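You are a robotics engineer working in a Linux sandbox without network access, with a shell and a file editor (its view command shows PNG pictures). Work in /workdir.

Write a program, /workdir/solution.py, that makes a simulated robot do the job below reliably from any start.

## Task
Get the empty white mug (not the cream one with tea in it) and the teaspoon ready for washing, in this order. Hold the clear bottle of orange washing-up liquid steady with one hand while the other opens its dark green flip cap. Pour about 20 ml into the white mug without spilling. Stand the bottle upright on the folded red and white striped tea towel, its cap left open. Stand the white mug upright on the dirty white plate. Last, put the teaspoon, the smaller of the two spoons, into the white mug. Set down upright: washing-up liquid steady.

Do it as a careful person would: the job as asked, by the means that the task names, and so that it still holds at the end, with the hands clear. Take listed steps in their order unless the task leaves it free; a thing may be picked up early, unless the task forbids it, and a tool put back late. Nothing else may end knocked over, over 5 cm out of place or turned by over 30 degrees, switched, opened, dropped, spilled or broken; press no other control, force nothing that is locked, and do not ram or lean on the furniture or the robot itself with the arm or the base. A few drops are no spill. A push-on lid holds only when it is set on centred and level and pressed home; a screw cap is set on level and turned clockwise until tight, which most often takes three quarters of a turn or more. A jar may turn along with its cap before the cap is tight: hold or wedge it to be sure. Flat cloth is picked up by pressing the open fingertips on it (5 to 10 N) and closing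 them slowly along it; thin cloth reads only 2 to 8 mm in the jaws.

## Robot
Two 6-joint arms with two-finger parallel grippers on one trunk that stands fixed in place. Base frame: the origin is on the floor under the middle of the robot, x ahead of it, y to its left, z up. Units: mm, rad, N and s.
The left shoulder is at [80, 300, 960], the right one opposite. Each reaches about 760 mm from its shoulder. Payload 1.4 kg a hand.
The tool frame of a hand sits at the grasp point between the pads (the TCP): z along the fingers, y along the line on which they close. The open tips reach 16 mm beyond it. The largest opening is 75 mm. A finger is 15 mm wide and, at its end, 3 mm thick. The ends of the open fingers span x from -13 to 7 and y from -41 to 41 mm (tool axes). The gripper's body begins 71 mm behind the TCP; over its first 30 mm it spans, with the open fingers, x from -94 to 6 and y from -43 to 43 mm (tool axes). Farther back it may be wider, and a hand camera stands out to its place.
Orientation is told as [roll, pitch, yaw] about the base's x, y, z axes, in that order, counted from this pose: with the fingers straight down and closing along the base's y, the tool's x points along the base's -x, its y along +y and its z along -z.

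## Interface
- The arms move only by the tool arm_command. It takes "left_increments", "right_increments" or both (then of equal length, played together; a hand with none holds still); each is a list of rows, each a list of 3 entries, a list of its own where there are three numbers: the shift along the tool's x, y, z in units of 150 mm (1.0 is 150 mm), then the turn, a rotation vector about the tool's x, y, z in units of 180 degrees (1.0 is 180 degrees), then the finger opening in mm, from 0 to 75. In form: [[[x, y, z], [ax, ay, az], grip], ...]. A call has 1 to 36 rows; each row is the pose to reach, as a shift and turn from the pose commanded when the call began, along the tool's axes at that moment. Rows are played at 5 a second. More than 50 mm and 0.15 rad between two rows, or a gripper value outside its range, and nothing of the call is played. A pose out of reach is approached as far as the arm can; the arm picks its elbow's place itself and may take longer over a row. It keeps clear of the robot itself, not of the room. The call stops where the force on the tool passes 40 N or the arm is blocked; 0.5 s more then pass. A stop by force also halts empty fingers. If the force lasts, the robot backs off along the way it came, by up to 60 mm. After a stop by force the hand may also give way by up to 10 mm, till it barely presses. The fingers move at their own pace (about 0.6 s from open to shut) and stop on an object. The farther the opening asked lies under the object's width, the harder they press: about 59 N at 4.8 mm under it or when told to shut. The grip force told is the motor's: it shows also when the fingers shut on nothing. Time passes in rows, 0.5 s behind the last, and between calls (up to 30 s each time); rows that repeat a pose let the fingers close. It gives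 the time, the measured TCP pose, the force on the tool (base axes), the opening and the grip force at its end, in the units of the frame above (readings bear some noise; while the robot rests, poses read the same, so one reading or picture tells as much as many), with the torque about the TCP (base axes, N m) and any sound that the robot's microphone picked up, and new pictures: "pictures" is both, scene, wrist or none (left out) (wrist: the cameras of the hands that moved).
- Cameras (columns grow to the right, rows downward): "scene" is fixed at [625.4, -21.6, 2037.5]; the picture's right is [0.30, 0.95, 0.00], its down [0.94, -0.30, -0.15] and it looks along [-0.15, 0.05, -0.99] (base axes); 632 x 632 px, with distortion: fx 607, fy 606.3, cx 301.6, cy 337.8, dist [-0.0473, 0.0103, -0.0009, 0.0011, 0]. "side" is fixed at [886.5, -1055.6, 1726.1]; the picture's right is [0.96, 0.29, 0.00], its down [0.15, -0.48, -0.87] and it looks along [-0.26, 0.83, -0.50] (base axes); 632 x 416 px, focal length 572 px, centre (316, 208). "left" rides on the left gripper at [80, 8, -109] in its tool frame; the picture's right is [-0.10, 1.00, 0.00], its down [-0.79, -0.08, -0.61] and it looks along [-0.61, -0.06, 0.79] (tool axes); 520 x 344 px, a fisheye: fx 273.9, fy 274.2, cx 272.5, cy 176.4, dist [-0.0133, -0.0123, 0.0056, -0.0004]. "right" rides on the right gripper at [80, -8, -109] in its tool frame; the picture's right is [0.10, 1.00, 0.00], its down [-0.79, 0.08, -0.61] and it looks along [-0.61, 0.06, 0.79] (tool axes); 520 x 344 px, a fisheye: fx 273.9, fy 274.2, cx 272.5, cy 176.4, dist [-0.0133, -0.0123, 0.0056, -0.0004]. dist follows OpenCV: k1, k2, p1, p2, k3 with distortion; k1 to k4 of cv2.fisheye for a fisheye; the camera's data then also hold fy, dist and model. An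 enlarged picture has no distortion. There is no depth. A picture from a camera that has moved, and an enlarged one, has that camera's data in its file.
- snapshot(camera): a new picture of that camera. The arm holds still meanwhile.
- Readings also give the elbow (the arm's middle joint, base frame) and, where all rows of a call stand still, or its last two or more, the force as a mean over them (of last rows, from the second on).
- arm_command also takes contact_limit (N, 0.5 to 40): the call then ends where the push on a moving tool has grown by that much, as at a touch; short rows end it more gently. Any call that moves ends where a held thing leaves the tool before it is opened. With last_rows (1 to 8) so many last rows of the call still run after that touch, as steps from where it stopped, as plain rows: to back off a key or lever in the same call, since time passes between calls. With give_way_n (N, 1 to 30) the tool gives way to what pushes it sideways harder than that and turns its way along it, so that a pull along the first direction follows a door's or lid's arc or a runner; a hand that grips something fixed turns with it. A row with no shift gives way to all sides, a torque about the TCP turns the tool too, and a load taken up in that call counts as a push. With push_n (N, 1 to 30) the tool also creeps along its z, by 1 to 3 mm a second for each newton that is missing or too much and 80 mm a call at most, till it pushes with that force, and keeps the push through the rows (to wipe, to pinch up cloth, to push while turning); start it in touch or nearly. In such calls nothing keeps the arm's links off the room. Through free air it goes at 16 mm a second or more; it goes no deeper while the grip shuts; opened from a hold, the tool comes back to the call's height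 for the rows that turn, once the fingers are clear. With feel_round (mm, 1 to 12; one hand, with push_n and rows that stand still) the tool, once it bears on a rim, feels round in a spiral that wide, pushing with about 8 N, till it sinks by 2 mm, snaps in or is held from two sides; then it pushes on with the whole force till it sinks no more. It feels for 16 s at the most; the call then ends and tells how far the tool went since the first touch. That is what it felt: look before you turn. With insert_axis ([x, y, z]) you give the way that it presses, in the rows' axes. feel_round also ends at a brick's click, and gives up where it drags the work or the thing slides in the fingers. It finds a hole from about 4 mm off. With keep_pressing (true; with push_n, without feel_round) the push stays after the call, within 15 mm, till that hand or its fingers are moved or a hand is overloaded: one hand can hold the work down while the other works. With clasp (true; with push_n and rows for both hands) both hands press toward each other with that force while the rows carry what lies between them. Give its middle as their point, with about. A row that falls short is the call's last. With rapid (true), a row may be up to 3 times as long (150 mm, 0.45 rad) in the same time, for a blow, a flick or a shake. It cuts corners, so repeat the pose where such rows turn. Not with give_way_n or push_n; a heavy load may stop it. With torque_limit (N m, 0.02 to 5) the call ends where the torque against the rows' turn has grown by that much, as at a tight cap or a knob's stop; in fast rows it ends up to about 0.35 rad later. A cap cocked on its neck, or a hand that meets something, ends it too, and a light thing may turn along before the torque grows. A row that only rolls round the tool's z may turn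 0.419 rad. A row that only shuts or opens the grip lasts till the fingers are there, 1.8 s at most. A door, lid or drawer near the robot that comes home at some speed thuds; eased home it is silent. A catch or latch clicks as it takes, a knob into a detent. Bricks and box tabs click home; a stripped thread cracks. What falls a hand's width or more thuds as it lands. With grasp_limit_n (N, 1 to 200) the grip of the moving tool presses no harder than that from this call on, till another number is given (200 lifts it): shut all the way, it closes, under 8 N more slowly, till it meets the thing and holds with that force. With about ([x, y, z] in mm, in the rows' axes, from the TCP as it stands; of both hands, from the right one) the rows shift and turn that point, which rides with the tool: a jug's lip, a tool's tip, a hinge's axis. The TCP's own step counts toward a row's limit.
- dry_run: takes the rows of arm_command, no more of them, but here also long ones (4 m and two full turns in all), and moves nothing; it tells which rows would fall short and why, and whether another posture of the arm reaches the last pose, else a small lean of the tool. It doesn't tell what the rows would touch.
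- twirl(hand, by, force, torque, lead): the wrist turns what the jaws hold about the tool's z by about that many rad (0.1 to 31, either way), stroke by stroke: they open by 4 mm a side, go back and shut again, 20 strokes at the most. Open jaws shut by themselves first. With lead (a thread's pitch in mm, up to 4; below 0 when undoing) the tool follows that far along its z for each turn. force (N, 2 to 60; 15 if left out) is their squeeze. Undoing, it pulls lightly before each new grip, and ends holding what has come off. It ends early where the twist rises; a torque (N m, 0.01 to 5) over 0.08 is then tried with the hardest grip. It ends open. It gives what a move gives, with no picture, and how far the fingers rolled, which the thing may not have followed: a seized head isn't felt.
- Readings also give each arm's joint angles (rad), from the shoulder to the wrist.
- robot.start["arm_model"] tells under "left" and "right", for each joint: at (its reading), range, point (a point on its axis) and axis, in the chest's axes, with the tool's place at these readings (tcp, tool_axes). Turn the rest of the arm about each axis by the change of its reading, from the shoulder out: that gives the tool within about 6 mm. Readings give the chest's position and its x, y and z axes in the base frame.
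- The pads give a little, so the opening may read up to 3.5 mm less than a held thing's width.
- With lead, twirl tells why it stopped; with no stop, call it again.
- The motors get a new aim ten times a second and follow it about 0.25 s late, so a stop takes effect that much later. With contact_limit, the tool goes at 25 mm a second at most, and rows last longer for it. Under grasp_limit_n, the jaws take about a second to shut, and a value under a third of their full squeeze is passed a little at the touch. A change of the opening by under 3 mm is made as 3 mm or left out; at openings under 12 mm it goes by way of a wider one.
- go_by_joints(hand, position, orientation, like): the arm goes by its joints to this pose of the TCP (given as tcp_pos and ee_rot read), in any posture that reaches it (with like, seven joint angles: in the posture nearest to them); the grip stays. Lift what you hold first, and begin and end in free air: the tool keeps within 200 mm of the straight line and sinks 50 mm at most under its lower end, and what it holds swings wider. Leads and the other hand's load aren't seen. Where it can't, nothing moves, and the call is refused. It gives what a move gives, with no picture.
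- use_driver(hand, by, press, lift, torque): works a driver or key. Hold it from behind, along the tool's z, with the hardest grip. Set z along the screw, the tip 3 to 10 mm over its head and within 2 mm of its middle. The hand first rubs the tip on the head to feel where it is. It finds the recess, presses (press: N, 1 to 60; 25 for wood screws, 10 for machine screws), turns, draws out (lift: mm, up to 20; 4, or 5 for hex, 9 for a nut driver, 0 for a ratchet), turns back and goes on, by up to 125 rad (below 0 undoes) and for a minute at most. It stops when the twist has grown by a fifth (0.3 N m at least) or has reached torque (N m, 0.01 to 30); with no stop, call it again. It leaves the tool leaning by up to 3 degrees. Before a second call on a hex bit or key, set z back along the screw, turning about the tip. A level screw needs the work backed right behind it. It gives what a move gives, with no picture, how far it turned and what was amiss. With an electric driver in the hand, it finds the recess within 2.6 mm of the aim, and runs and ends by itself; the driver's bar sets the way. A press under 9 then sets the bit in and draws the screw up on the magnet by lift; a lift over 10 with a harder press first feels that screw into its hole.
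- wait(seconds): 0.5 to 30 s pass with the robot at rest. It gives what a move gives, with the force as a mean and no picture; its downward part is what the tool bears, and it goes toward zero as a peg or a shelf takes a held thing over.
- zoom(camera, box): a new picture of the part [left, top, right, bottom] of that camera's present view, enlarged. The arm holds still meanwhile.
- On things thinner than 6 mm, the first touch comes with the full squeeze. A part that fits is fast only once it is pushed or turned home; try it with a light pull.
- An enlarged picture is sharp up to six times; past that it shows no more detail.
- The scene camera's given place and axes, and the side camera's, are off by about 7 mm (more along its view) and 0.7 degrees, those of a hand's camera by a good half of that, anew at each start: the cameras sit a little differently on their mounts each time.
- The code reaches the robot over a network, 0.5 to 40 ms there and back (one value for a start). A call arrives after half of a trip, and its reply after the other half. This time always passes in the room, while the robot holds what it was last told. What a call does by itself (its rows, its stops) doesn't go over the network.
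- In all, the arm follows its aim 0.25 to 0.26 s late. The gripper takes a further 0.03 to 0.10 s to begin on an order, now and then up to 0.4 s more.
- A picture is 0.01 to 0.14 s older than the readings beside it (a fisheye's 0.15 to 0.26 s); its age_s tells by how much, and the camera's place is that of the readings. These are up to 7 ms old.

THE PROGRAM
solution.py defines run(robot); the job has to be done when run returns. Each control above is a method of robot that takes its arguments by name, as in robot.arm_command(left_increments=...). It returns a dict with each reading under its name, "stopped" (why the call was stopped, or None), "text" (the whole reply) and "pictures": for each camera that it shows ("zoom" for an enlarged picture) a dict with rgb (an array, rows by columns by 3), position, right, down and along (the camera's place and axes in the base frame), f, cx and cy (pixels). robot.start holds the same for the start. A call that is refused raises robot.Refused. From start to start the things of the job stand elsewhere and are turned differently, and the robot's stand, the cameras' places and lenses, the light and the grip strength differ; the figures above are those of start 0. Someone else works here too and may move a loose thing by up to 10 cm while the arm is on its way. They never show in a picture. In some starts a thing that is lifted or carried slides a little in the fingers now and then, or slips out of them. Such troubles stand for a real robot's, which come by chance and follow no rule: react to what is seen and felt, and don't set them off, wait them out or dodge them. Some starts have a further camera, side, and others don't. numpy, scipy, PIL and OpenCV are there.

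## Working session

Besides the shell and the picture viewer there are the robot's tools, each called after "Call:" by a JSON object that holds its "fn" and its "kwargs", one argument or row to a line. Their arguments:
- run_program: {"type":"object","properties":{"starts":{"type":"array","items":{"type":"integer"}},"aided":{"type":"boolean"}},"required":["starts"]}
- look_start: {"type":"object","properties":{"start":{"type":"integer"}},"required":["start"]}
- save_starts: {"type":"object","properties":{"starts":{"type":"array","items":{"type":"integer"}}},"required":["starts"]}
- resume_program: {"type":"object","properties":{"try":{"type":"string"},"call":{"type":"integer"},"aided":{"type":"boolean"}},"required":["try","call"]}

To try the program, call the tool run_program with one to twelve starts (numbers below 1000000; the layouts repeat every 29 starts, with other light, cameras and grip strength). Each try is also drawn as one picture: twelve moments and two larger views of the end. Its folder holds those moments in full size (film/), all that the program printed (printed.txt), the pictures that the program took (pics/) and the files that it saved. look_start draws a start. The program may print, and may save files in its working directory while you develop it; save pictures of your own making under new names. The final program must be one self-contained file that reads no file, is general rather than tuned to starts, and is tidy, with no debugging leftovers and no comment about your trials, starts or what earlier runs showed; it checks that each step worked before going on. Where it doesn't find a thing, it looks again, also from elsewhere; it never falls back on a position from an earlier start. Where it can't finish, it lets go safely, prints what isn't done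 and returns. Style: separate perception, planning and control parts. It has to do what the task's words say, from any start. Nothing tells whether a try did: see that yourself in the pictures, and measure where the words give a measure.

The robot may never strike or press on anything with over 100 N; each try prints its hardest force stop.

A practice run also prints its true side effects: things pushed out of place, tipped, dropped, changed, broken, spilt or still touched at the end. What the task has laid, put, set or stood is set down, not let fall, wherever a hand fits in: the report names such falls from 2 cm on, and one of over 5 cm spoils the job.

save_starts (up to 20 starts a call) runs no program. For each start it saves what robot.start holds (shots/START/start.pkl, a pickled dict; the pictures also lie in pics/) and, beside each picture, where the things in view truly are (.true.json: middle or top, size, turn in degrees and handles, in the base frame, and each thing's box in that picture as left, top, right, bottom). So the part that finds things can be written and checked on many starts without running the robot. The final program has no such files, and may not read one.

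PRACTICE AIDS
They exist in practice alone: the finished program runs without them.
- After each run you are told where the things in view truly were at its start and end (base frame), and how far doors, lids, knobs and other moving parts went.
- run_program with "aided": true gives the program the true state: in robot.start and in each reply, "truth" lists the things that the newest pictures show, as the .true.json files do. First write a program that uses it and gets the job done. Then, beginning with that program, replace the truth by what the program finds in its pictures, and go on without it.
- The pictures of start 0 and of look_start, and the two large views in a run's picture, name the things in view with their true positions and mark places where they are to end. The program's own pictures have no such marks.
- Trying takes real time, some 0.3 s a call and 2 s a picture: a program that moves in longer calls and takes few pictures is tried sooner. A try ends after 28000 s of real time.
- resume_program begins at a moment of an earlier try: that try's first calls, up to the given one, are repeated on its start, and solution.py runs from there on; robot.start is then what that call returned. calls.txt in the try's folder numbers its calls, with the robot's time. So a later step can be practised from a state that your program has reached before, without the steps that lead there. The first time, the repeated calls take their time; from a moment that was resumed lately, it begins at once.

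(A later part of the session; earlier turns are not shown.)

Call:
{"fn": "run_program", "kwargs": {
  "starts": [0,1,2,3,4,5,6,7,8,9],
  "aided": true
}}

```text
start 0: the program ran to its end; ended at 9 s after 8 calls; force stops 0; side effects: none; picture: runs/023_start0/film.png
truly, at the start (base frame, mm): washing-up liquid bottle middle [597.0, 171.0, 1007.0], turned -101.0 degrees; flip lid middle [596.0, 171.0, 1118.0], turned to -0.0 degrees (shut 0.0, open 150.0); mug middle [479.0, 218.0, 947.0], turned 23.0 degrees; folded tea towel middle [761.0, 1.0, 908.0], turned 43.0 degrees; side plate middle [517.0, -78.0, 910.0], turned 10.0 degrees; teaspoon middle [453.0, -276.0, 907.0], turned -167.0 degrees; cutlery drawer middle [609.0, 150.0, 754.0], slid to 0.0 (shut 0.0, open 400.0); tumbler middle [600.0, -570.0, 946.0], turned -90.0 degrees; food cupboard door middle [424.0, -351.0, 503.0], turned to 0.0 degrees (shut 0.0, open 100.0); utensil drawer middle [608.0, 150.0, 600.0], slid to 0.0 (shut 0.0, open 400.0); mug middle [740.0, -370.0, 947.0], turned -125.0 degrees
truly, at the end (base frame, mm): washing-up liquid bottle middle [597.0, 171.0, 1007.0], turned -101.0 degrees; flip lid middle [596.0, 171.0, 1118.0], turned to -0.0 degrees (shut 0.0, open 150.0); mug middle [479.0, 218.0, 947.0], turned 23.0 degrees; folded tea towel middle [761.0, 1.0, 908.0], turned 43.0 degrees; side plate middle [517.0, -78.0, 910.0], turned 10.0 degrees; teaspoon middle [453.0, -276.0, 907.0], turned -167.0 degrees
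truly, parts that move: flip lid turns from 0 (shut) to 150 (open) degrees: -0 at the start, -0 to -0 on the way, -0 at the end; cutlery drawer slides from 0 (shut) to 400 (open) mm: 0 at the start, 0 to 0 on the way, 0 at the end; food cupboard door turns from 0 (shut) to 100 (open) degrees: 0 at the start, 0 to 0 on the way, 0 at the end; utensil drawer slides from 0 (shut) to 400 (open) mm: 0 at the start, 0 to 0 on the way, 0 at the end
[-0.003      -0.003      -0.005       0.002      -0.00879633  0.007     ] [ 0.00178897  0.00433783  0.00128918 -0.00512551  0.00439862 -0.00171103]
[ 0.002      -0.005       0.002      -0.005       0.00020367  0.002     ] [-0.00228871  0.00362579 -0.00194718 -0.00117866 -0.0001023  -0.00228871]

start 1: the program ran to its end; ended at 9 s after 8 calls; force stops 0; side effects: none; picture: runs/023_start1/film.png
truly, at the start (base frame, mm): washing-up liquid bottle middle [552.0, 100.0, 1007.0], turned 33.0 degrees; flip lid middle [553.0, 99.0, 1118.0], turned to -0.0 degrees (shut 0.0, open 150.0); mug middle [584.0, 368.0, 947.0], turned 82.0 degrees; folded tea towel middle [723.0, -13.0, 908.0], turned -165.0 degrees; side plate middle [500.0, -108.0, 910.0], turned 88.0 degrees; teaspoon middle [582.0, -306.0, 907.0], turned -173.0 degrees; cutlery drawer middle [609.0, 150.0, 754.0], slid to 0.0 (shut 0.0, open 400.0); tumbler middle [600.0, -570.0, 946.0], turned -90.0 degrees; food cupboard door middle [424.0, -351.0, 503.0], turned to 0.0 degrees (shut 0.0, open 100.0); utensil drawer middle [608.0, 150.0, 600.0], slid to 0.0 (shut 0.0, open 400.0)
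truly, at the end (base frame, mm): washing-up liquid bottle middle [552.0, 100.0, 1007.0], turned 33.0 degrees; flip lid middle [553.0, 99.0, 1118.0], turned to -0.0 degrees (shut 0.0, open 150.0); mug middle [584.0, 368.0, 947.0], turned 82.0 degrees; folded tea towel middle [723.0, -13.0, 908.0], turned -165.0 degrees; side plate middle [500.0, -108.0, 910.0], turned 88.0 degrees; teaspoon middle [582.0, -306.0, 907.0], turned -173.0 degrees
truly, parts that move: flip lid turns from 0 (shut) to 150 (open) degrees: -0 at the start, -0 to -0 on the way, -0 at the end; cutlery drawer slides from 0 (shut) to 400 (open) mm: 0 at the start, 0 to 0 on the way, 0 at the end; food cupboard door turns from 0 (shut) to 100 (open) degrees: 0 at the start, 0 to 0 on the way, 0 at the end; utensil drawer slides from 0 (shut) to 400 (open) mm: 0 at the start, 0 to 0 on the way, 0 at the end
[-0.009      -0.012       0.008      -0.003      -0.00879633 -0.002     ] [ 0.00521121  0.00212651  0.00105212 -0.00267609  0.00439799 -0.0002888 ]
[-0.003       0.004      -0.003      -0.001      -0.01079633  0.005     ] [ 1.32610872e-03 -7.26255129e-05  3.70651430e-03 -6.13479395e-03
  5.40014684e-03 -3.17388232e-03]

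start 2: the program ran to its end; ended at 9 s after 8 calls; force stops 0; side effects: none; picture: runs/023_start2/film.png
truly, at the start (base frame, mm): washing-up liquid bottle middle [455.0, 171.0, 1007.0], turned 75.0 degrees; flip lid middle [456.0, 171.0, 1118.0], turned to -0.0 degrees (shut 0.0, open 150.0); mug middle [612.0, 261.0, 947.0], turned 20.0 degrees; folded tea towel middle [720.0, 70.0, 908.0], turned -90.0 degrees; side plate middle [530.0, -70.0, 910.0], turned -90.0 degrees; teaspoon middle [550.0, -269.0, 907.0], turned 155.0 degrees; cutlery drawer middle [609.0, 200.0, 754.0], slid to 0.0 (shut 0.0, open 400.0); tumbler middle [600.0, -520.0, 946.0], turned -90.0 degrees; food cupboard door middle [424.0, -301.0, 503.0], turned to 0.0 degrees (shut 0.0, open 100.0); utensil drawer middle [608.0, 200.0, 600.0], slid to 0.0 (shut 0.0, open 400.0); mug middle [740.0, -320.0, 947.0], turned -125.0 degrees
truly, at the end (base frame, mm): washing-up liquid bottle middle [455.0, 171.0, 1007.0], turned 75.0 degrees; flip lid middle [456.0, 171.0, 1118.0], turned to -0.0 degrees (shut 0.0, open 150.0); mug middle [612.0, 261.0, 947.0], turned 20.0 degrees; folded tea towel middle [720.0, 70.0, 908.0], turned -90.0 degrees; side plate middle [530.0, -70.0, 910.0], turned -90.0 degrees; teaspoon middle [550.0, -269.0, 907.0], turned 155.0 degrees; tumbler middle [600.0, -520.0, 946.0], turned -90.0 degrees
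truly, parts that move: flip lid turns from 0 (shut) to 150 (open) degrees: -0 at the start, -0 to -0 on the way, -0 at the end; cutlery drawer slides from 0 (shut) to 400 (open) mm: 0 at the start, 0 to 0 on the way, 0 at the end; food cupboard door turns from 0 (shut) to 100 (open) degrees: 0 at the start, 0 to 0 on the way, 0 at the end; utensil drawer slides from 0 (shut) to 400 (open) mm: 0 at the start, 0 to 0 on the way, 0 at the end
[ 0.          0.         -0.013       0.009      -0.00479633  0.009     ] [ 0.00028843  0.00229399  0.00192389 -0.00521637  0.00239978 -0.00321157]
[ 0.002       0.002      -0.006       0.002       0.00920367  0.007     ] [-0.0008266   0.00160846 -0.00052746 -0.00258218 -0.00560139 -0.0043266 ]

start 3: the program ran to its end; ended at 9 s after 8 calls; force stops 0; side effects: none; picture: runs/023_start3/film.png
truly, at the start (base frame, mm): washing-up liquid bottle middle [468.0, 137.0, 1007.0], turned 148.0 degrees; flip lid middle [469.0, 138.0, 1118.0], turned to -0.0 degrees (shut 0.0, open 150.0); mug middle [460.0, 298.0, 947.0], turned -115.0 degrees; folded tea towel middle [785.0, 105.0, 908.0], turned -155.0 degrees; side plate middle [561.0, -38.0, 910.0], turned -2.0 degrees; teaspoon middle [537.0, -188.0, 907.0], turned -11.0 degrees; cutlery drawer middle [609.0, 250.0, 754.0], slid to 0.0 (shut 0.0, open 400.0); tumbler middle [600.0, -470.0, 946.0], turned -90.0 degrees; food cupboard door middle [424.0, -251.0, 503.0], turned to 0.0 degrees (shut 0.0, open 100.0); utensil drawer middle [608.0, 250.0, 600.0], slid to 0.0 (shut 0.0, open 400.0); mug middle [740.0, -270.0, 947.0], turned -125.0 degrees
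truly, at the end (base frame, mm): washing-up liquid bottle middle [468.0, 137.0, 1007.0], turned 148.0 degrees; flip lid middle [469.0, 138.0, 1118.0], turned to -0.0 degrees (shut 0.0, open 150.0); mug middle [460.0, 298.0, 947.0], turned -115.0 degrees; folded tea towel middle [785.0, 105.0, 908.0], turned -155.0 degrees; side plate middle [561.0, -38.0, 910.0], turned -2.0 degrees; teaspoon middle [537.0, -188.0, 907.0], turned -11.0 degrees; tumbler middle [600.0, -470.0, 946.0], turned -90.0 degrees
truly, parts that move: flip lid turns from 0 (shut) to 150 (open) degrees: -0 at the start, -0 to -0 on the way, -0 at the end; cutlery drawer slides from 0 (shut) to 400 (open) mm: 0 at the start, 0 to 0 on the way, 0 at the end; food cupboard door turns from 0 (shut) to 100 (open) degrees: 0 at the start, 0 to 0 on the way, 0 at the end; utensil drawer slides from 0 (shut) to 400 (open) mm: 0 at the start, 0 to 0 on the way, 0 at the end
[-0.005      -0.003       0.001      -0.001      -0.01179633  0.009     ] [ 0.00378974  0.00367517 -0.00347662 -0.00069647  0.00589631 -0.00321026]
[ 0.         -0.007       0.001      -0.001      -0.00379633  0.005     ] [ 1.82687095e-03  2.12586641e-03  5.27365383e-05 -2.67656048e-03
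  1.89754176e-03 -2.17313999e-03]

start 4: the program ran to its end; ended at 9 s after 8 calls; force stops 0; side effects: none; picture: runs/023_start4/film.png
truly, at the start (base frame, mm): washing-up liquid bottle middle [531.0, 158.0, 1007.0], turned 2.0 degrees; flip lid middle [531.0, 157.0, 1118.0], turned to -0.0 degrees (shut 0.0, open 150.0); mug middle [545.0, 373.0, 947.0], turned -22.0 degrees; folded tea towel middle [763.0, 23.0, 908.0], turned 99.0 degrees; side plate middle [497.0, -109.0, 910.0], turned 167.0 degrees; teaspoon middle [476.0, -344.0, 907.0], turned 144.0 degrees; cutlery drawer middle [609.0, 150.0, 754.0], slid to 0.0 (shut 0.0, open 400.0); tumbler middle [600.0, -570.0, 946.0], turned -90.0 degrees; food cupboard door middle [424.0, -351.0, 503.0], turned to 0.0 degrees (shut 0.0, open 100.0); utensil drawer middle [608.0, 150.0, 600.0], slid to 0.0 (shut 0.0, open 400.0); mug middle [740.0, -370.0, 947.0], turned -125.0 degrees
truly, at the end (base frame, mm): washing-up liquid bottle middle [531.0, 158.0, 1007.0], turned 2.0 degrees; flip lid middle [531.0, 157.0, 1118.0], turned to -0.0 degrees (shut 0.0, open 150.0); mug middle [545.0, 373.0, 947.0], turned -22.0 degrees; folded tea towel middle [763.0, 23.0, 908.0], turned 99.0 degrees; side plate middle [497.0, -109.0, 910.0], turned 167.0 degrees; teaspoon middle [476.0, -344.0, 907.0], turned 144.0 degrees
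truly, parts that move: flip lid turns from 0 (shut) to 150 (open) degrees: -0 at the start, -0 to -0 on the way, -0 at the end; cutlery drawer slides from 0 (shut) to 400 (open) mm: 0 at the start, 0 to 0 on the way, 0 at the end; food cupboard door turns from 0 (shut) to 100 (open) degrees: 0 at the start, 0 to 0 on the way, 0 at the end; utensil drawer slides from 0 (shut) to 400 (open) mm: 0 at the start, 0 to 0 on the way, 0 at the end
[ 0.003      -0.002      -0.006       0.004       0.00320367  0.003     ] [-0.00432675  0.00179322 -0.00057538 -0.00221729 -0.00260156 -0.00132674]
[ 0.002      -0.005       0.008      -0.01        0.00020367  0.002     ] [-0.00228856 -0.00066301 -0.00171001  0.00137152 -0.00010374 -0.00128856]

start 5: the program ran to its end; ended at 9 s after 8 calls; force stops 0; side effects: none; picture: runs/023_start5/film.png
truly, at the start (base frame, mm): washing-up liquid bottle middle [555.0, 126.0, 1007.0], turned 39.0 degrees; flip lid middle [556.0, 125.0, 1118.0], turned to -0.0 degrees (shut 0.0, open 150.0); mug middle [548.0, 338.0, 947.0], turned 152.0 degrees; folded tea towel middle [738.0, 23.0, 908.0], turned 120.0 degrees; side plate middle [485.0, -186.0, 910.0], turned 89.0 degrees; teaspoon middle [564.0, -403.0, 907.0], turned 14.0 degrees; cutlery drawer middle [609.0, 150.0, 754.0], slid to 0.0 (shut 0.0, open 400.0); tumbler middle [600.0, -570.0, 946.0], turned -90.0 degrees; food cupboard door middle [424.0, -351.0, 503.0], turned to 0.0 degrees (shut 0.0, open 100.0); utensil drawer middle [608.0, 150.0, 600.0], slid to 0.0 (shut 0.0, open 400.0); mug middle [740.0, -370.0, 947.0], turned -125.0 degrees
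truly, at the end (base frame, mm): washing-up liquid bottle middle [555.0, 126.0, 1007.0], turned 39.0 degrees; flip lid middle [556.0, 125.0, 1118.0], turned to -0.0 degrees (shut 0.0, open 150.0); mug middle [548.0, 338.0, 947.0], turned 152.0 degrees; folded tea towel middle [738.0, 23.0, 908.0], turned 120.0 degrees; side plate middle [485.0, -186.0, 910.0], turned 89.0 degrees; teaspoon middle [564.0, -403.0, 907.0], turned 14.0 degrees
truly, parts that move: flip lid turns from 0 (shut) to 150 (open) degrees: -0 at the start, -0 to -0 on the way, -0 at the end; cutlery drawer slides from 0 (shut) to 400 (open) mm: 0 at the start, 0 to 0 on the way, 0 at the end; food cupboard door turns from 0 (shut) to 100 (open) degrees: 0 at the start, 0 to 0 on the way, 0 at the end; utensil drawer slides from 0 (shut) to 400 (open) mm: 0 at the start, 0 to 0 on the way, 0 at the end
[ 0.003      -0.003      -0.001       0.         -0.01179633  0.003     ] [-0.00178863  0.00171775 -0.00110638 -0.00311286  0.00489539 -0.00178862]
[ 0.003      -0.005       0.004       0.002      -0.00679633  0.005     ] [-0.00078974  0.00410856 -0.00452755 -0.00308367  0.00440002 -0.00278974]

start 6: the program ran to its end; ended at 9 s after 8 calls; force stops 0; side effects: none; picture: runs/023_start6/film.png
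truly, at the start (base frame, mm): washing-up liquid bottle middle [481.0, 16.0, 1007.0], turned -10.0 degrees; flip lid middle [481.0, 15.0, 1118.0], turned to -0.0 degrees (shut 0.0, open 150.0); mug middle [514.0, 175.0, 947.0], turned 33.0 degrees; folded tea towel middle [749.0, -61.0, 908.0], turned 126.0 degrees; side plate middle [468.0, -175.0, 910.0], turned 6.0 degrees; teaspoon middle [492.0, -377.0, 907.0], turned -160.0 degrees; cutlery drawer middle [559.0, 100.0, 754.0], slid to 0.0 (shut 0.0, open 400.0); food cupboard door middle [374.0, -401.0, 503.0], turned to 0.0 degrees (shut 0.0, open 100.0); tumbler middle [550.0, -620.0, 946.0], turned -90.0 degrees; mug middle [690.0, -420.0, 947.0], turned -125.0 degrees; utensil drawer middle [558.0, 100.0, 600.0], slid to 0.0 (shut 0.0, open 400.0); mug middle [730.0, -260.0, 947.0], turned -70.0 degrees; spoon middle [705.0, 285.0, 909.0], turned -16.0 degrees; fork middle [725.0, 375.0, 911.0], turned 18.0 degrees
truly, at the end (base frame, mm): washing-up liquid bottle middle [481.0, 16.0, 1007.0], turned -10.0 degrees; flip lid middle [481.0, 15.0, 1118.0], turned to -0.0 degrees (shut 0.0, open 150.0); mug middle [514.0, 175.0, 947.0], turned 33.0 degrees; folded tea towel middle [749.0, -61.0, 908.0], turned 126.0 degrees; side plate middle [468.0, -175.0, 910.0], turned 6.0 degrees; teaspoon middle [492.0, -377.0, 907.0], turned -160.0 degrees
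truly, parts that move: flip lid turns from 0 (shut) to 150 (open) degrees: -0 at the start, -0 to -0 on the way, -0 at the end; cutlery drawer slides from 0 (shut) to 400 (open) mm: 0 at the start, 0 to 0 on the way, 0 at the end; food cupboard door turns from 0 (shut) to 100 (open) degrees: 0 at the start, 0 to 0 on the way, 0 at the end; utensil drawer slides from 0 (shut) to 400 (open) mm: 0 at the start, 0 to 0 on the way, 0 at the end
[-0.007      -0.002       0.002      -0.001      -0.00879633  0.005     ] [ 0.00378893  0.00335439 -0.00262958 -0.00072274  0.00439747 -0.00221106]
[-0.003      -0.007       0.006      -0.003      -0.00879633  0.007     ] [ 0.0017897   0.00412654 -0.0049479  -0.00067598  0.00439515 -0.0032103 ]

start 7: the program ran to its end; ended at 9 s after 8 calls; force stops 0; side effects: none; picture: runs/023_start7/film.png
truly, at the start (base frame, mm): washing-up liquid bottle middle [470.0, 174.0, 1007.0], turned -61.0 degrees; flip lid middle [469.0, 173.0, 1118.0], turned to -0.0 degrees (shut 0.0, open 150.0); mug middle [437.0, 323.0, 947.0], turned 106.0 degrees; folded tea towel middle [780.0, 116.0, 908.0], turned 69.0 degrees; side plate middle [530.0, -20.0, 910.0], turned -90.0 degrees; teaspoon middle [497.0, -281.0, 907.0], turned -3.0 degrees; cutlery drawer middle [609.0, 250.0, 754.0], slid to 0.0 (shut 0.0, open 400.0); tumbler middle [600.0, -470.0, 946.0], turned -90.0 degrees; food cupboard door middle [424.0, -251.0, 503.0], turned to 0.0 degrees (shut 0.0, open 100.0); utensil drawer middle [608.0, 250.0, 600.0], slid to 0.0 (shut 0.0, open 400.0); mug middle [740.0, -270.0, 947.0], turned -125.0 degrees
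truly, at the end (base frame, mm): washing-up liquid bottle middle [470.0, 174.0, 1007.0], turned -61.0 degrees; flip lid middle [469.0, 173.0, 1118.0], turned to -0.0 degrees (shut 0.0, open 150.0); mug middle [437.0, 323.0, 947.0], turned 106.0 degrees; folded tea towel middle [780.0, 116.0, 908.0], turned 69.0 degrees; side plate middle [530.0, -20.0, 910.0], turned -90.0 degrees; teaspoon middle [497.0, -281.0, 907.0], turned -3.0 degrees; tumbler middle [600.0, -470.0, 946.0], turned -90.0 degrees
truly, parts that move: flip lid turns from 0 (shut) to 150 (open) degrees: -0 at the start, -0 to -0 on the way, -0 at the end; cutlery drawer slides from 0 (shut) to 400 (open) mm: 0 at the start, 0 to 0 on the way, 0 at the end; food cupboard door turns from 0 (shut) to 100 (open) degrees: 0 at the start, 0 to 0 on the way, 0 at the end; utensil drawer slides from 0 (shut) to 400 (open) mm: 0 at the start, 0 to 0 on the way, 0 at the end
[-0.002       0.         -0.005       0.         -0.00179633 -0.002     ] [ 6.67570786e-05  2.06366226e-03  1.55533163e-03 -2.56097065e-03
  9.37281808e-04  6.68400462e-05]
[ 0.002       0.004      -0.012       0.002      -0.00379633  0.005     ] [-0.00228819  0.00035323  0.00437153 -0.00522684  0.00189626 -0.0027882 ]

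start 8: the program ran to its end; ended at 9 s after 8 calls; force stops 0; side effects: none; picture: runs/023_start8/film.png
truly, at the start (base frame, mm): washing-up liquid bottle middle [440.0, 146.0, 1007.0], turned -30.0 degrees; flip lid middle [439.0, 145.0, 1118.0], turned to -0.0 degrees (shut 0.0, open 150.0); mug middle [463.0, 447.0, 947.0], turned 102.0 degrees; folded tea towel middle [683.0, 62.0, 908.0], turned -134.0 degrees; side plate middle [446.0, -65.0, 910.0], turned -178.0 degrees; teaspoon middle [501.0, -285.0, 907.0], turned 23.0 degrees; cutlery drawer middle [559.0, 200.0, 754.0], slid to 0.0 (shut 0.0, open 400.0); tumbler middle [550.0, -520.0, 946.0], turned -90.0 degrees; food cupboard door middle [374.0, -301.0, 503.0], turned to 0.0 degrees (shut 0.0, open 100.0); mug middle [690.0, -320.0, 947.0], turned -125.0 degrees; utensil drawer middle [558.0, 200.0, 600.0], slid to 0.0 (shut 0.0, open 400.0); spoon middle [705.0, 385.0, 909.0], turned -16.0 degrees; mug middle [730.0, -160.0, 947.0], turned -70.0 degrees
truly, at the end (base frame, mm): washing-up liquid bottle middle [440.0, 146.0, 1007.0], turned -30.0 degrees; flip lid middle [439.0, 145.0, 1118.0], turned to -0.0 degrees (shut 0.0, open 150.0); mug middle [463.0, 447.0, 947.0], turned 102.0 degrees; folded tea towel middle [683.0, 62.0, 908.0], turned -134.0 degrees; side plate middle [446.0, -65.0, 910.0], turned -178.0 degrees; teaspoon middle [501.0, -285.0, 907.0], turned 23.0 degrees; tumbler middle [550.0, -520.0, 946.0], turned -90.0 degrees; mug middle [690.0, -320.0, 947.0], turned -125.0 degrees
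truly, parts that move: flip lid turns from 0 (shut) to 150 (open) degrees: -0 at the start, -0 to -0 on the way, -0 at the end; cutlery drawer slides from 0 (shut) to 400 (open) mm: 0 at the start, 0 to 0 on the way, 0 at the end; food cupboard door turns from 0 (shut) to 100 (open) degrees: 0 at the start, 0 to 0 on the way, 0 at the end; utensil drawer slides from 0 (shut) to 400 (open) mm: 0 at the start, 0 to 0 on the way, 0 at the end
[ 0.003      -0.002      -0.003       0.         -0.00379633  0.005     ] [-0.00078875  0.00314459 -0.00095206 -0.00219461  0.00189626 -0.00278875]
[ 0.005      -0.003      -0.001      -0.005       0.01020367  0.003     ] [-0.00278832  0.00296111 -0.00139838 -0.00056019 -0.00510633 -0.0017883 ]

start 9: the program ran to its end; ended at 9 s after 8 calls; force stops 0; side effects: none; picture: runs/023_start9/film.png
truly, at the start (base frame, mm): washing-up liquid bottle middle [500.0, 98.0, 1007.0], turned 26.0 degrees; flip lid middle [501.0, 97.0, 1118.0], turned to -0.0 degrees (shut 0.0, open 150.0); mug middle [531.0, 391.0, 947.0], turned 112.0 degrees; folded tea towel middle [770.0, 70.0, 908.0], turned -90.0 degrees; side plate middle [580.0, -70.0, 910.0], turned -90.0 degrees; teaspoon middle [502.0, -249.0, 907.0], turned 150.0 degrees; cutlery drawer middle [659.0, 200.0, 754.0], slid to 0.0 (shut 0.0, open 400.0); tumbler middle [650.0, -520.0, 946.0], turned -90.0 degrees; food cupboard door middle [474.0, -301.0, 503.0], turned to 0.0 degrees (shut 0.0, open 100.0); utensil drawer middle [658.0, 200.0, 600.0], slid to 0.0 (shut 0.0, open 400.0); mug middle [790.0, -320.0, 947.0], turned -125.0 degrees; spoon middle [805.0, 385.0, 909.0], turned -16.0 degrees
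truly, at the end (base frame, mm): washing-up liquid bottle middle [500.0, 98.0, 1007.0], turned 26.0 degrees; flip lid middle [501.0, 97.0, 1118.0], turned to -0.0 degrees (shut 0.0, open 150.0); mug middle [531.0, 391.0, 947.0], turned 112.0 degrees; folded tea towel middle [770.0, 70.0, 908.0], turned -90.0 degrees; side plate middle [580.0, -70.0, 910.0], turned -90.0 degrees; teaspoon middle [502.0, -249.0, 907.0], turned 150.0 degrees
truly, parts that move: flip lid turns from 0 (shut) to 150 (open) degrees: -0 at the start, -0 to -0 on the way, -0 at the end; cutlery drawer slides from 0 (shut) to 400 (open) mm: 0 at the start, 0 to 0 on the way, 0 at the end; food cupboard door turns from 0 (shut) to 100 (open) degrees: 0 at the start, 0 to 0 on the way, 0 at the end; utensil drawer slides from 0 (shut) to 400 (open) mm: 0 at the start, 0 to 0 on the way, 0 at the end
[ 0.         -0.017       0.016      -0.012      -0.01079633  0.002     ] [-8.54127329e-05  2.99941510e-03 -5.41737323e-03  2.41751371e-03
  4.39777109e-03 -1.08541299e-03]
[ 0.014      -0.007      -0.001       0.016       0.00720367  0.007     ] [-6.00000000e-03  7.28523999e-04  7.09592867e-05  3.70051671e-03
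 -3.60183660e-03 -2.50000000e-03]
```

```bash
cd /workdir; ls; ls src dev runs shots; cat src/10_head.py
```

```text
dev
pics
pics.py
runs
sheet.py
shots
solution.py
src
start0
view
dev:
c1.py
e1.py
e2.py
e3.py
e4.py
e5.py
e6.py
e7.py
e8.py
handview.py
layouts.py
lib0.py

runs:
002_start0
003_start0
004_start0
005_start14
006_start14
007_start14
008_start14
009_start14
009_start16
010_start14
011_start14
012_start14
013_start14
014_start14
015_start14
016_start14
017_start14
018_start14
019_start14
020_start14
021_start0
022_start0
023_start0
023_start1
023_start2
023_start3
023_start4
023_start5
023_start6
023_start7
023_start8
023_start9

shots:
0
1
10
11
12
13
14
15
16
17
18
19
2
3
4
5
6
7
8
9

src:
10_head.py
40_control.py
"""Get the white mug and the teaspoon ready for washing.

The file has five parts: geometry, perception, planning, control and the job itself.
Lengths are in mm, angles in rad and forces in N. A pose is a 4x4 matrix in the base frame as the
scene camera measures it; each arm's model is shifted into that frame by what its hand camera sees.
"""
from dataclasses import dataclass, field
from itertools import product

import cv2
import numpy as np
from scipy import ndimage, optimize
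from scipy.sparse.csgraph import dijkstra
from scipy.spatial.transform import Rotation

# ======================================================================================
# Geometry: the things, poses and the arms' kinematics
# ======================================================================================

rad = np.radians
UP = np.array([0.0, 0.0, 1.0])
WORKTOP = 900.0

# A thing's frame has its origin where it stands. Its x runs along the bottle's wide side (the
# cap's tab is toward -y, the hinge toward +y), toward the mug's handle or toward the spoon's bowl.
BOTTLE_RADII = (41.0, 23.0)
BOTTLE_THICKNESS = 44.6
COLLAR_RADIUS, COLLAR_FOOT, COLLAR_TOP = 15.6, 195.0, 213.5
LID_RADIUS, LID_TOP, HINGE_OFFSET = 12.4, 222.5, 14.0
TAB_REACH, TAB_HALF_WIDTH = 17.0, 6.75
MUG_RADIUS, MUG_BORE, MUG_HEIGHT, MUG_FLOOR = 39.0, 34.5, 95.0, 6.0
PLATE_RADIUS, PLATE_RIM, PLATE_WELL = 100.0, 19.0, 6.0
TOWEL_SIDE, TOWEL_HEIGHT = 160.0, 16.0
SPOON_LENGTH = 140.0


class Trouble(Exception):
    """A step did not go as planned."""


def shift(x=0.0, y=0.0, z=0.0):
    """Translations; the arguments broadcast."""
    x, y, z = np.broadcast_arrays(x, y, z)
    pose = np.zeros(x.shape + (4, 4)) + np.eye(4)
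    pose[..., 0, 3], pose[..., 1, 3], pose[..., 2, 3] = x, y, z
    return pose


def turn(axis, angle):
    """Rotations about the axis "x", "y" or "z"."""
    i, j = {"x": (1, 2), "y": (2, 0), "z": (0, 1)}[axis]
    pose = np.zeros(np.shape(angle) + (4, 4)) + np.eye(4)
    pose[..., i, i] = pose[..., j, j] = np.cos(angle)
    pose[..., j, i], pose[..., i, j] = np.sin(angle), -np.sin(angle)
    return pose


def standing(x, y, yaw=0.0, z=WORKTOP):
    return shift(x, y, z) @ turn("z", yaw)


def pointing(yaw, pitch):
    """Orientation of a hand whose fingers point toward yaw and downward by pitch."""
    return turn("z", yaw) @ turn("y", np.pi / 2 + np.asarray(pitch))


def inverse(pose):
    return np.linalg.inv(pose)


def place_of(pose):
    return pose[..., :3, 3]


def yaw_of(pose):
    return np.arctan2(pose[..., 1, 0], pose[..., 0, 0])


def transform(pose, points):
    """Points of a pose's frame in the outer frame."""
    points = np.asarray(points, float)
    if points.ndim == 1:
        return pose[..., :3, :3] @ points + pose[..., :3, 3]
    return points @ np.swapaxes(pose[..., :3, :3], -1, -2) + pose[..., None, :3, 3]


def wrap(angle):
    return (angle + np.pi) % (2 * np.pi) - np.pi


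def length(vectors):
    return np.linalg.norm(vectors, axis=-1)


def rotation_vector(pose):
    return Rotation.from_matrix(pose[..., :3, :3]).as_rotvec()


def straight(start, end):
    """Closely spaced poses on the straight way from one pose to another."""
    spin = rotation_vector(inverse(start) @ end)
    step = place_of(end) - place_of(start)
    share = np.linspace(0, 1, 2 + int(max(length(step) / 8, length(spin) / 0.05)))[:, None]
    poses = shift(*(place_of(start) + share * step).T)
    poses[:, :3, :3] = start[:3, :3] @ Rotation.from_rotvec(share * spin).as_matrix()
    return poses


def through(*poses):
    return np.concatenate([straight(a, b) for a, b in zip(poses, poses[1:])])


class Kinematics:
    """One arm: a swivel, three parallel bends, a sideways tilt of the wrist and a roll."""

    LIMITS = np.array([[-2.583, -1.536, 0.035, -1.536, 0.035, -2.059],
                       [3.019, 2.059, 3.054, 1.536, 3.107, 2.059]])
    SHOULDER, UPPER_ARM, FOREARM, FOREARM_KINK, WRIST = 20.0, 264.0, 252.24, 0.2402, 73.9
    TOOL = shift(43.8, 0.0, 166.4)
    LEAST_ELBOW_BEND, MOST_WRIST_TILT = 0.22, rad(76)

    def __init__(self, side, chest):
        self.side = side
        self.sign = -1 if side == "left" else 1
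        self.mount = np.asarray(chest, float) + [60.0, -300.0 * self.sign, 0.0]
        self.offset = np.zeros(3)

    @property
    def origin(self):
        return self.mount + self.offset

    def frames(self, joints):
        """The frame behind each joint, and last the tool's."""
        swivel, shoulder, elbow, bend, tilt, roll = np.moveaxis(np.asarray(joints, float), -1, 0)
        links = [turn("z", self.sign * swivel),
                 shift(self.SHOULDER) @ turn("y", shoulder),
                 shift(z=self.UPPER_ARM) @ turn("y", elbow - self.FOREARM_KINK),
                 shift(z=self.FOREARM) @ turn("y", bend + self.FOREARM_KINK),
                 shift(z=self.WRIST) @ turn("x", self.sign * (tilt - np.pi / 2)),
                 turn("z", self.sign * roll),
                 self.TOOL]
        frames = [shift(*self.origin)]
        for link in links:
            frames.append(frames[-1] @ link)
        return frames[1:]

    def pose(self, joints):
        return self.frames(joints)[-1]

    def solve(self, pose):
        """Joint angles for tool poses, and their slack to the nearest limit (below 0: out of reach)."""
        wrist = place_of(pose @ inverse(self.TOOL)) - self.origin
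        swivel = np.arctan2(wrist[..., 1], wrist[..., 0])
        local = turn("z", -swivel) @ pose
        tilt = -np.arcsin(np.clip(local[..., 1, 2], -1, 1))
        roll = np.arctan2(local[..., 1, 0], local[..., 1, 1])
        slope = np.arctan2(local[..., 0, 2], local[..., 2, 2]) % (2 * np.pi)
        out = length(wrist[..., :2]) - self.SHOULDER - self.WRIST * np.sin(slope)
        rise = wrist[..., 2] - self.WRIST * np.cos(slope)
        upper, fore = self.UPPER_ARM, self.FOREARM
        elbow = np.arccos(np.clip((out ** 2 + rise ** 2 - upper ** 2 - fore ** 2) / (2 * upper * fore), -1, 1))
        shoulder = np.arctan2(out, rise) - np.arctan2(fore * np.sin(elbow), upper + fore * np.cos(elbow))
        joints = np.stack([self.sign * swivel, shoulder, elbow + self.FOREARM_KINK,
                           slope - shoulder - elbow - self.FOREARM_KINK,
                           np.pi / 2 + self.sign * tilt, self.sign * roll], -1)
        slack = np.minimum(joints - self.LIMITS[0], self.LIMITS[1] - joints).min(-1)
        return joints, np.minimum.reduce([slack, elbow - self.LEAST_ELBOW_BEND, self.MOST_WRIST_TILT - abs(tilt)])

    def jacobian(self, joints, point):
        """How a point that rides with the tool moves and turns with each joint: [..., joint, 6]."""
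        frames = self.frames(joints)
        point = transform(frames[-1], point)
        signs = [self.sign, 1, 1, 1, self.sign, self.sign]
        axes = [sign * frame[..., :3, column] for frame, column, sign in zip(frames, (2, 1, 1, 1, 0, 2), signs)]
        return np.stack([np.concatenate([np.cross(axis, point - place_of(frame)), axis], -1)
                         for frame, axis in zip(frames, axes)], -2)
```

```bash
cd /workdir; cat src/40_control.py; cat dev/c1.py; cat dev/layouts.py; cat sheet.py pics.py
```

```text
# ======================================================================================
# Control: moving the soft arms
# ======================================================================================

PARKED = np.array([0.0, -0.7, 1.9, 0.75, np.pi / 2, 0.0])
BRISK, STEADY, GENTLE = 36.0, 22.0, 9.0


class Link:
    """The line to the robot; it keeps the newest readings."""

    def __init__(self, robot):
        self.robot = robot
        self.readings = dict(robot.start)

    def call(self, control, **arguments):
        try:
            reply = getattr(self.robot, control)(**arguments)
        except self.robot.Refused as refusal:
            raise Trouble(f"{control} was refused: {refusal}") from refusal
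        self.readings.update(reply)
        return reply


class Arm:
    """Follows joint paths, aiming beyond them by what friction and the load take away."""

    STIFFNESS = np.array([40.0, 40.0, 40.0, 10.0, 10.0, 10.0])
    FRICTION = np.array([4.0, 9.0, 8.0, 9.0, 6.0, 6.0]) / 1000
    ROWS_PER_CALL, TURN_PER_MM = 36, 0.0036

    def __init__(self, link, side):
        self.link, self.side = link, side
        self.model = Kinematics(side, link.readings["chest position"])
        self.aim = self.joints
        self.bias = np.zeros(6)
        self.heading = np.zeros(6)
        self.opening = 75.0
        self.weight, self.weight_centre = 0.0, np.zeros(3)
        self.held, self.grasp = None, None

    @property
    def joints(self):
        return np.delete(np.array(self.link.readings[self.side + "_joint angles"]), 2)

    @property
    def pose(self):
        return self.model.pose(self.joints)

    @property
    def gap(self):
        return self.link.readings[self.side + "_opening"]

    def sag(self, joints):
        """How far each joint gives under one newton of load."""
        return -self.model.jacobian(joints, self.weight_centre)[..., 2] / 1000 / self.STIFFNESS

    def follow(self, path, pace=STEADY, weight=None, free=True):
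        """Follow a joint path. weight is the load at its end; free says that nothing is touched there."""
        path = self._paced(path, pace)
        weights = np.linspace(self.weight, self.weight if weight is None else weight, len(path) + 1)[1:]
        self.weight = weights[-1]
        self.play(path + self._lead(path) - weights[:, None] * self.sag(path))
        if free:
            self.bias += 0.5 * (path[-1] - self.joints)

    def trace(self, poses, pace=STEADY, **options):
        path, slack = self.model.solve(poses)
        if slack.min() < -0.12:
            raise Trouble(f"the {self.side} hand cannot reach along its way")
        self.follow(path, pace, **options)

    def glide(self, pose, pace=STEADY, **options):
        self.trace(straight(self.pose, pose), pace, **options)

    def settle(self, pose, tolerance=2.0):
        """Come to rest within tolerance of a pose in free air."""
        for _ in range(4):
            miss = inverse(self.pose) @ pose
            if length(place_of(miss)) < tolerance and length(rotation_vector(miss)) < 0.02:
                return
            self.glide(pose, GENTLE)

    def fingers(self, opening, **options):
        self.opening = float(opening)
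        self._send([np.eye(4)] * 3, **options)

    def play(self, aims):
        """Send the motors through these joint angles, one row each where a row can step that far."""
        aims = np.vstack([self.aim, aims])
        steps = self._steps(aims)
        parts = np.ceil(np.maximum(steps[0] / 48, steps[1] / 0.145).clip(1e-9)).astype(int)
        rows = np.concatenate([np.linspace(a, b, n + 1)[1:] for a, b, n in zip(aims, aims[1:], parts)])
        for batch in np.array_split(rows, -(-len(rows) // self.ROWS_PER_CALL)):
            self._send(inverse(self.model.pose(self.aim)) @ self.model.pose(batch))
            self.aim = batch[-1]

    def _send(self, moves, **options):
        rows = [[(place_of(move) / 150).tolist(), (rotation_vector(move) / np.pi).tolist(), self.opening]
                for move in moves]
        reply = self.link.call("arm_command", **{self.side + "_increments": rows}, **options)
        if reply["stopped"]:
            self.aim, self.bias = self.joints - self.weight * self.sag(self.joints), np.zeros(6)
            raise Trouble(f"the {self.side} arm stopped: {reply['stopped']}")

    def _steps(self, path):
        poses = self.model.pose(path)
        moves = inverse(poses[:-1]) @ poses[1:]
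        return length(place_of(moves)), length(rotation_vector(moves))

    def _paced(self, path, pace):
        """The path in rows of at most pace mm, eased at both ends."""
        travel, spin = self._steps(path)
        along = np.concatenate([[0], np.cumsum(np.maximum(travel, spin / self.TURN_PER_MM) + 1e-6)])
        count = int(along[-1] / pace + 2.5) if along[-1] > 4 else 1
        speed = np.minimum(np.minimum(np.arange(count), np.arange(count)[::-1]) + 1, 3)
        marks = np.cumsum(speed) / speed.sum() * along[-1]
        return np.stack([np.interp(marks, along, joint) for joint in path.T], -1)

    def _lead(self, path):
        """The learnt bias, and a lead over friction in the way that each joint last moved."""
        last, leads = self.joints, []
        for joints in path:
            moving = abs(joints - last) > 0.0015
            self.heading = np.where(moving, np.sign(joints - last), self.heading)
            last = np.where(moving, joints, last)
            leads.append(self.bias + self.FRICTION * self.heading)
        return np.array(leads)


import pickle
def run(robot):
    link=Link(robot); arms=[Arm(link,s) for s in ('left','right')]; out={}
    for a in arms:
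        a.glide(shift(-30,0,125)@a.pose,BRISK)
        a.follow(np.linspace(a.joints,PARKED,30),BRISK); print(a.joints-PARKED,a.bias)
    r=link.call('snapshot',camera='scene'); c=r['pictures']['scene']; out['scene']=c; out['truth']=r['truth']; out['q']=[a.joints for a in arms]
    def pr(X):
        d=np.asarray(X,float)-c['position']; x,y,z=d@c['right'],d@c['down'],d@c['along']; x/=z;y/=z; g=1-0.047*(x*x+y*y); return c['cx']+c['f']*x*g,c['cy']+c['f']*y*g
    for t in r['truth']:
        n=t['name']
        if n=='mug' and ('mug' in out or abs(t['foot_top_z'][1]-995)>2): continue
        if n in ('washing-up liquid bottle','mug','teaspoon'):
            u,v=pr(t['centre']); h=55; u=np.clip(u,h,632-h); v=np.clip(v,h,632-h)
            out[n]=link.call('zoom',camera='scene',box=[int(u-h),int(v-h),int(u+h),int(v+h)])['pictures']['zoom']
    pickle.dump(out,open('look.pkl','wb'))
import json,glob,numpy as np
def layout(i):
    T={}
    for f in sorted(glob.glob(f'/workdir/shots/{i}/pics/*.true.json')):
        d=json.load(open(f)); d=d if isinstance(d,list) else d.get('things',d)
        for t in d:
            k=t['name']
            if k=='mug':
                k='mug' if abs(t['size'][2]-95)<2 and abs(t['size'][1]-78)<2 and 'mug' not in T else 'mug%d'%t['size'][2]
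            T.setdefault(k,t)
    return T
if __name__=='__main__':
  for i in range(20):
    T=layout(i); s=f'{i:2d} '
    for k in ('washing-up liquid bottle','mug','folded tea towel','side plate','teaspoon'):
        s+= '%s(%4d,%4d,%4d) '%(k[:3],*T[k]['centre'][:2],T[k]['yaw']) if k in T else k[:3]+'(    ?         ) '
    print(s, T['cutlery drawer']['centre'][:2] if 'cutlery drawer' in T else '')
  print({k:(v['centre'],v.get('size')) for k,v in layout(0).items()})
import pickle,cv2,numpy as np,sys,json
def load(i): return pickle.load(open(f'shots/{i}/start.pkl','rb'))
def sheet(ims,cols,name):
    h=max(i.shape[0] for i in ims); w=max(i.shape[1] for i in ims)
    rows=(len(ims)+cols-1)//cols
    S=np.zeros((rows*h,cols*w,3),np.uint8)
    for k,i in enumerate(ims):
        if i.ndim==2: i=np.dstack([i]*3)
        S[k//cols*h:k//cols*h+i.shape[0],k%cols*w:k%cols*w+i.shape[1]]=i
    cv2.imwrite(name,S[...,::-1])
def lab(im,t):
    im=np.ascontiguousarray(im).copy(); cv2.putText(im,str(t),(5,20),0,0.6,(255,255,0),2); return im
import sys,glob,os
from sheet import *
d=sys.argv[1]
if not os.path.isdir(d): d=sorted(glob.glob('runs/'+d+'*'))[-1]
cols=int(sys.argv[2]); fs=sorted(glob.glob(d+'/pics/*.png'))
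fs=[f for f in fs if not os.path.basename(f).startswith('000')]
sel=sys.argv[3:] 
if sel:
    out=[]
    for x in sel:
        if ':' in x: a,b=x.split(':'); out+=[f for f in fs if int(a or 0)<=int(os.path.basename(f).split('_')[0])<=int(b or 9999)]
        else: out+=[f for f in fs if x in os.path.basename(f)]
    fs=out
ims=[lab(cv2.imread(f)[...,::-1],os.path.basename(f)[:-4]) for f in fs]
print(len(ims)); sheet(ims,cols,'view/a.png')
im=cv2.imread('view/a.png'); s=min(1,1900/max(im.shape[:2])); cv2.imwrite('view/a.png',cv2.resize(im,None,fx=s,fy=s,interpolation=cv2.INTER_AREA))
```

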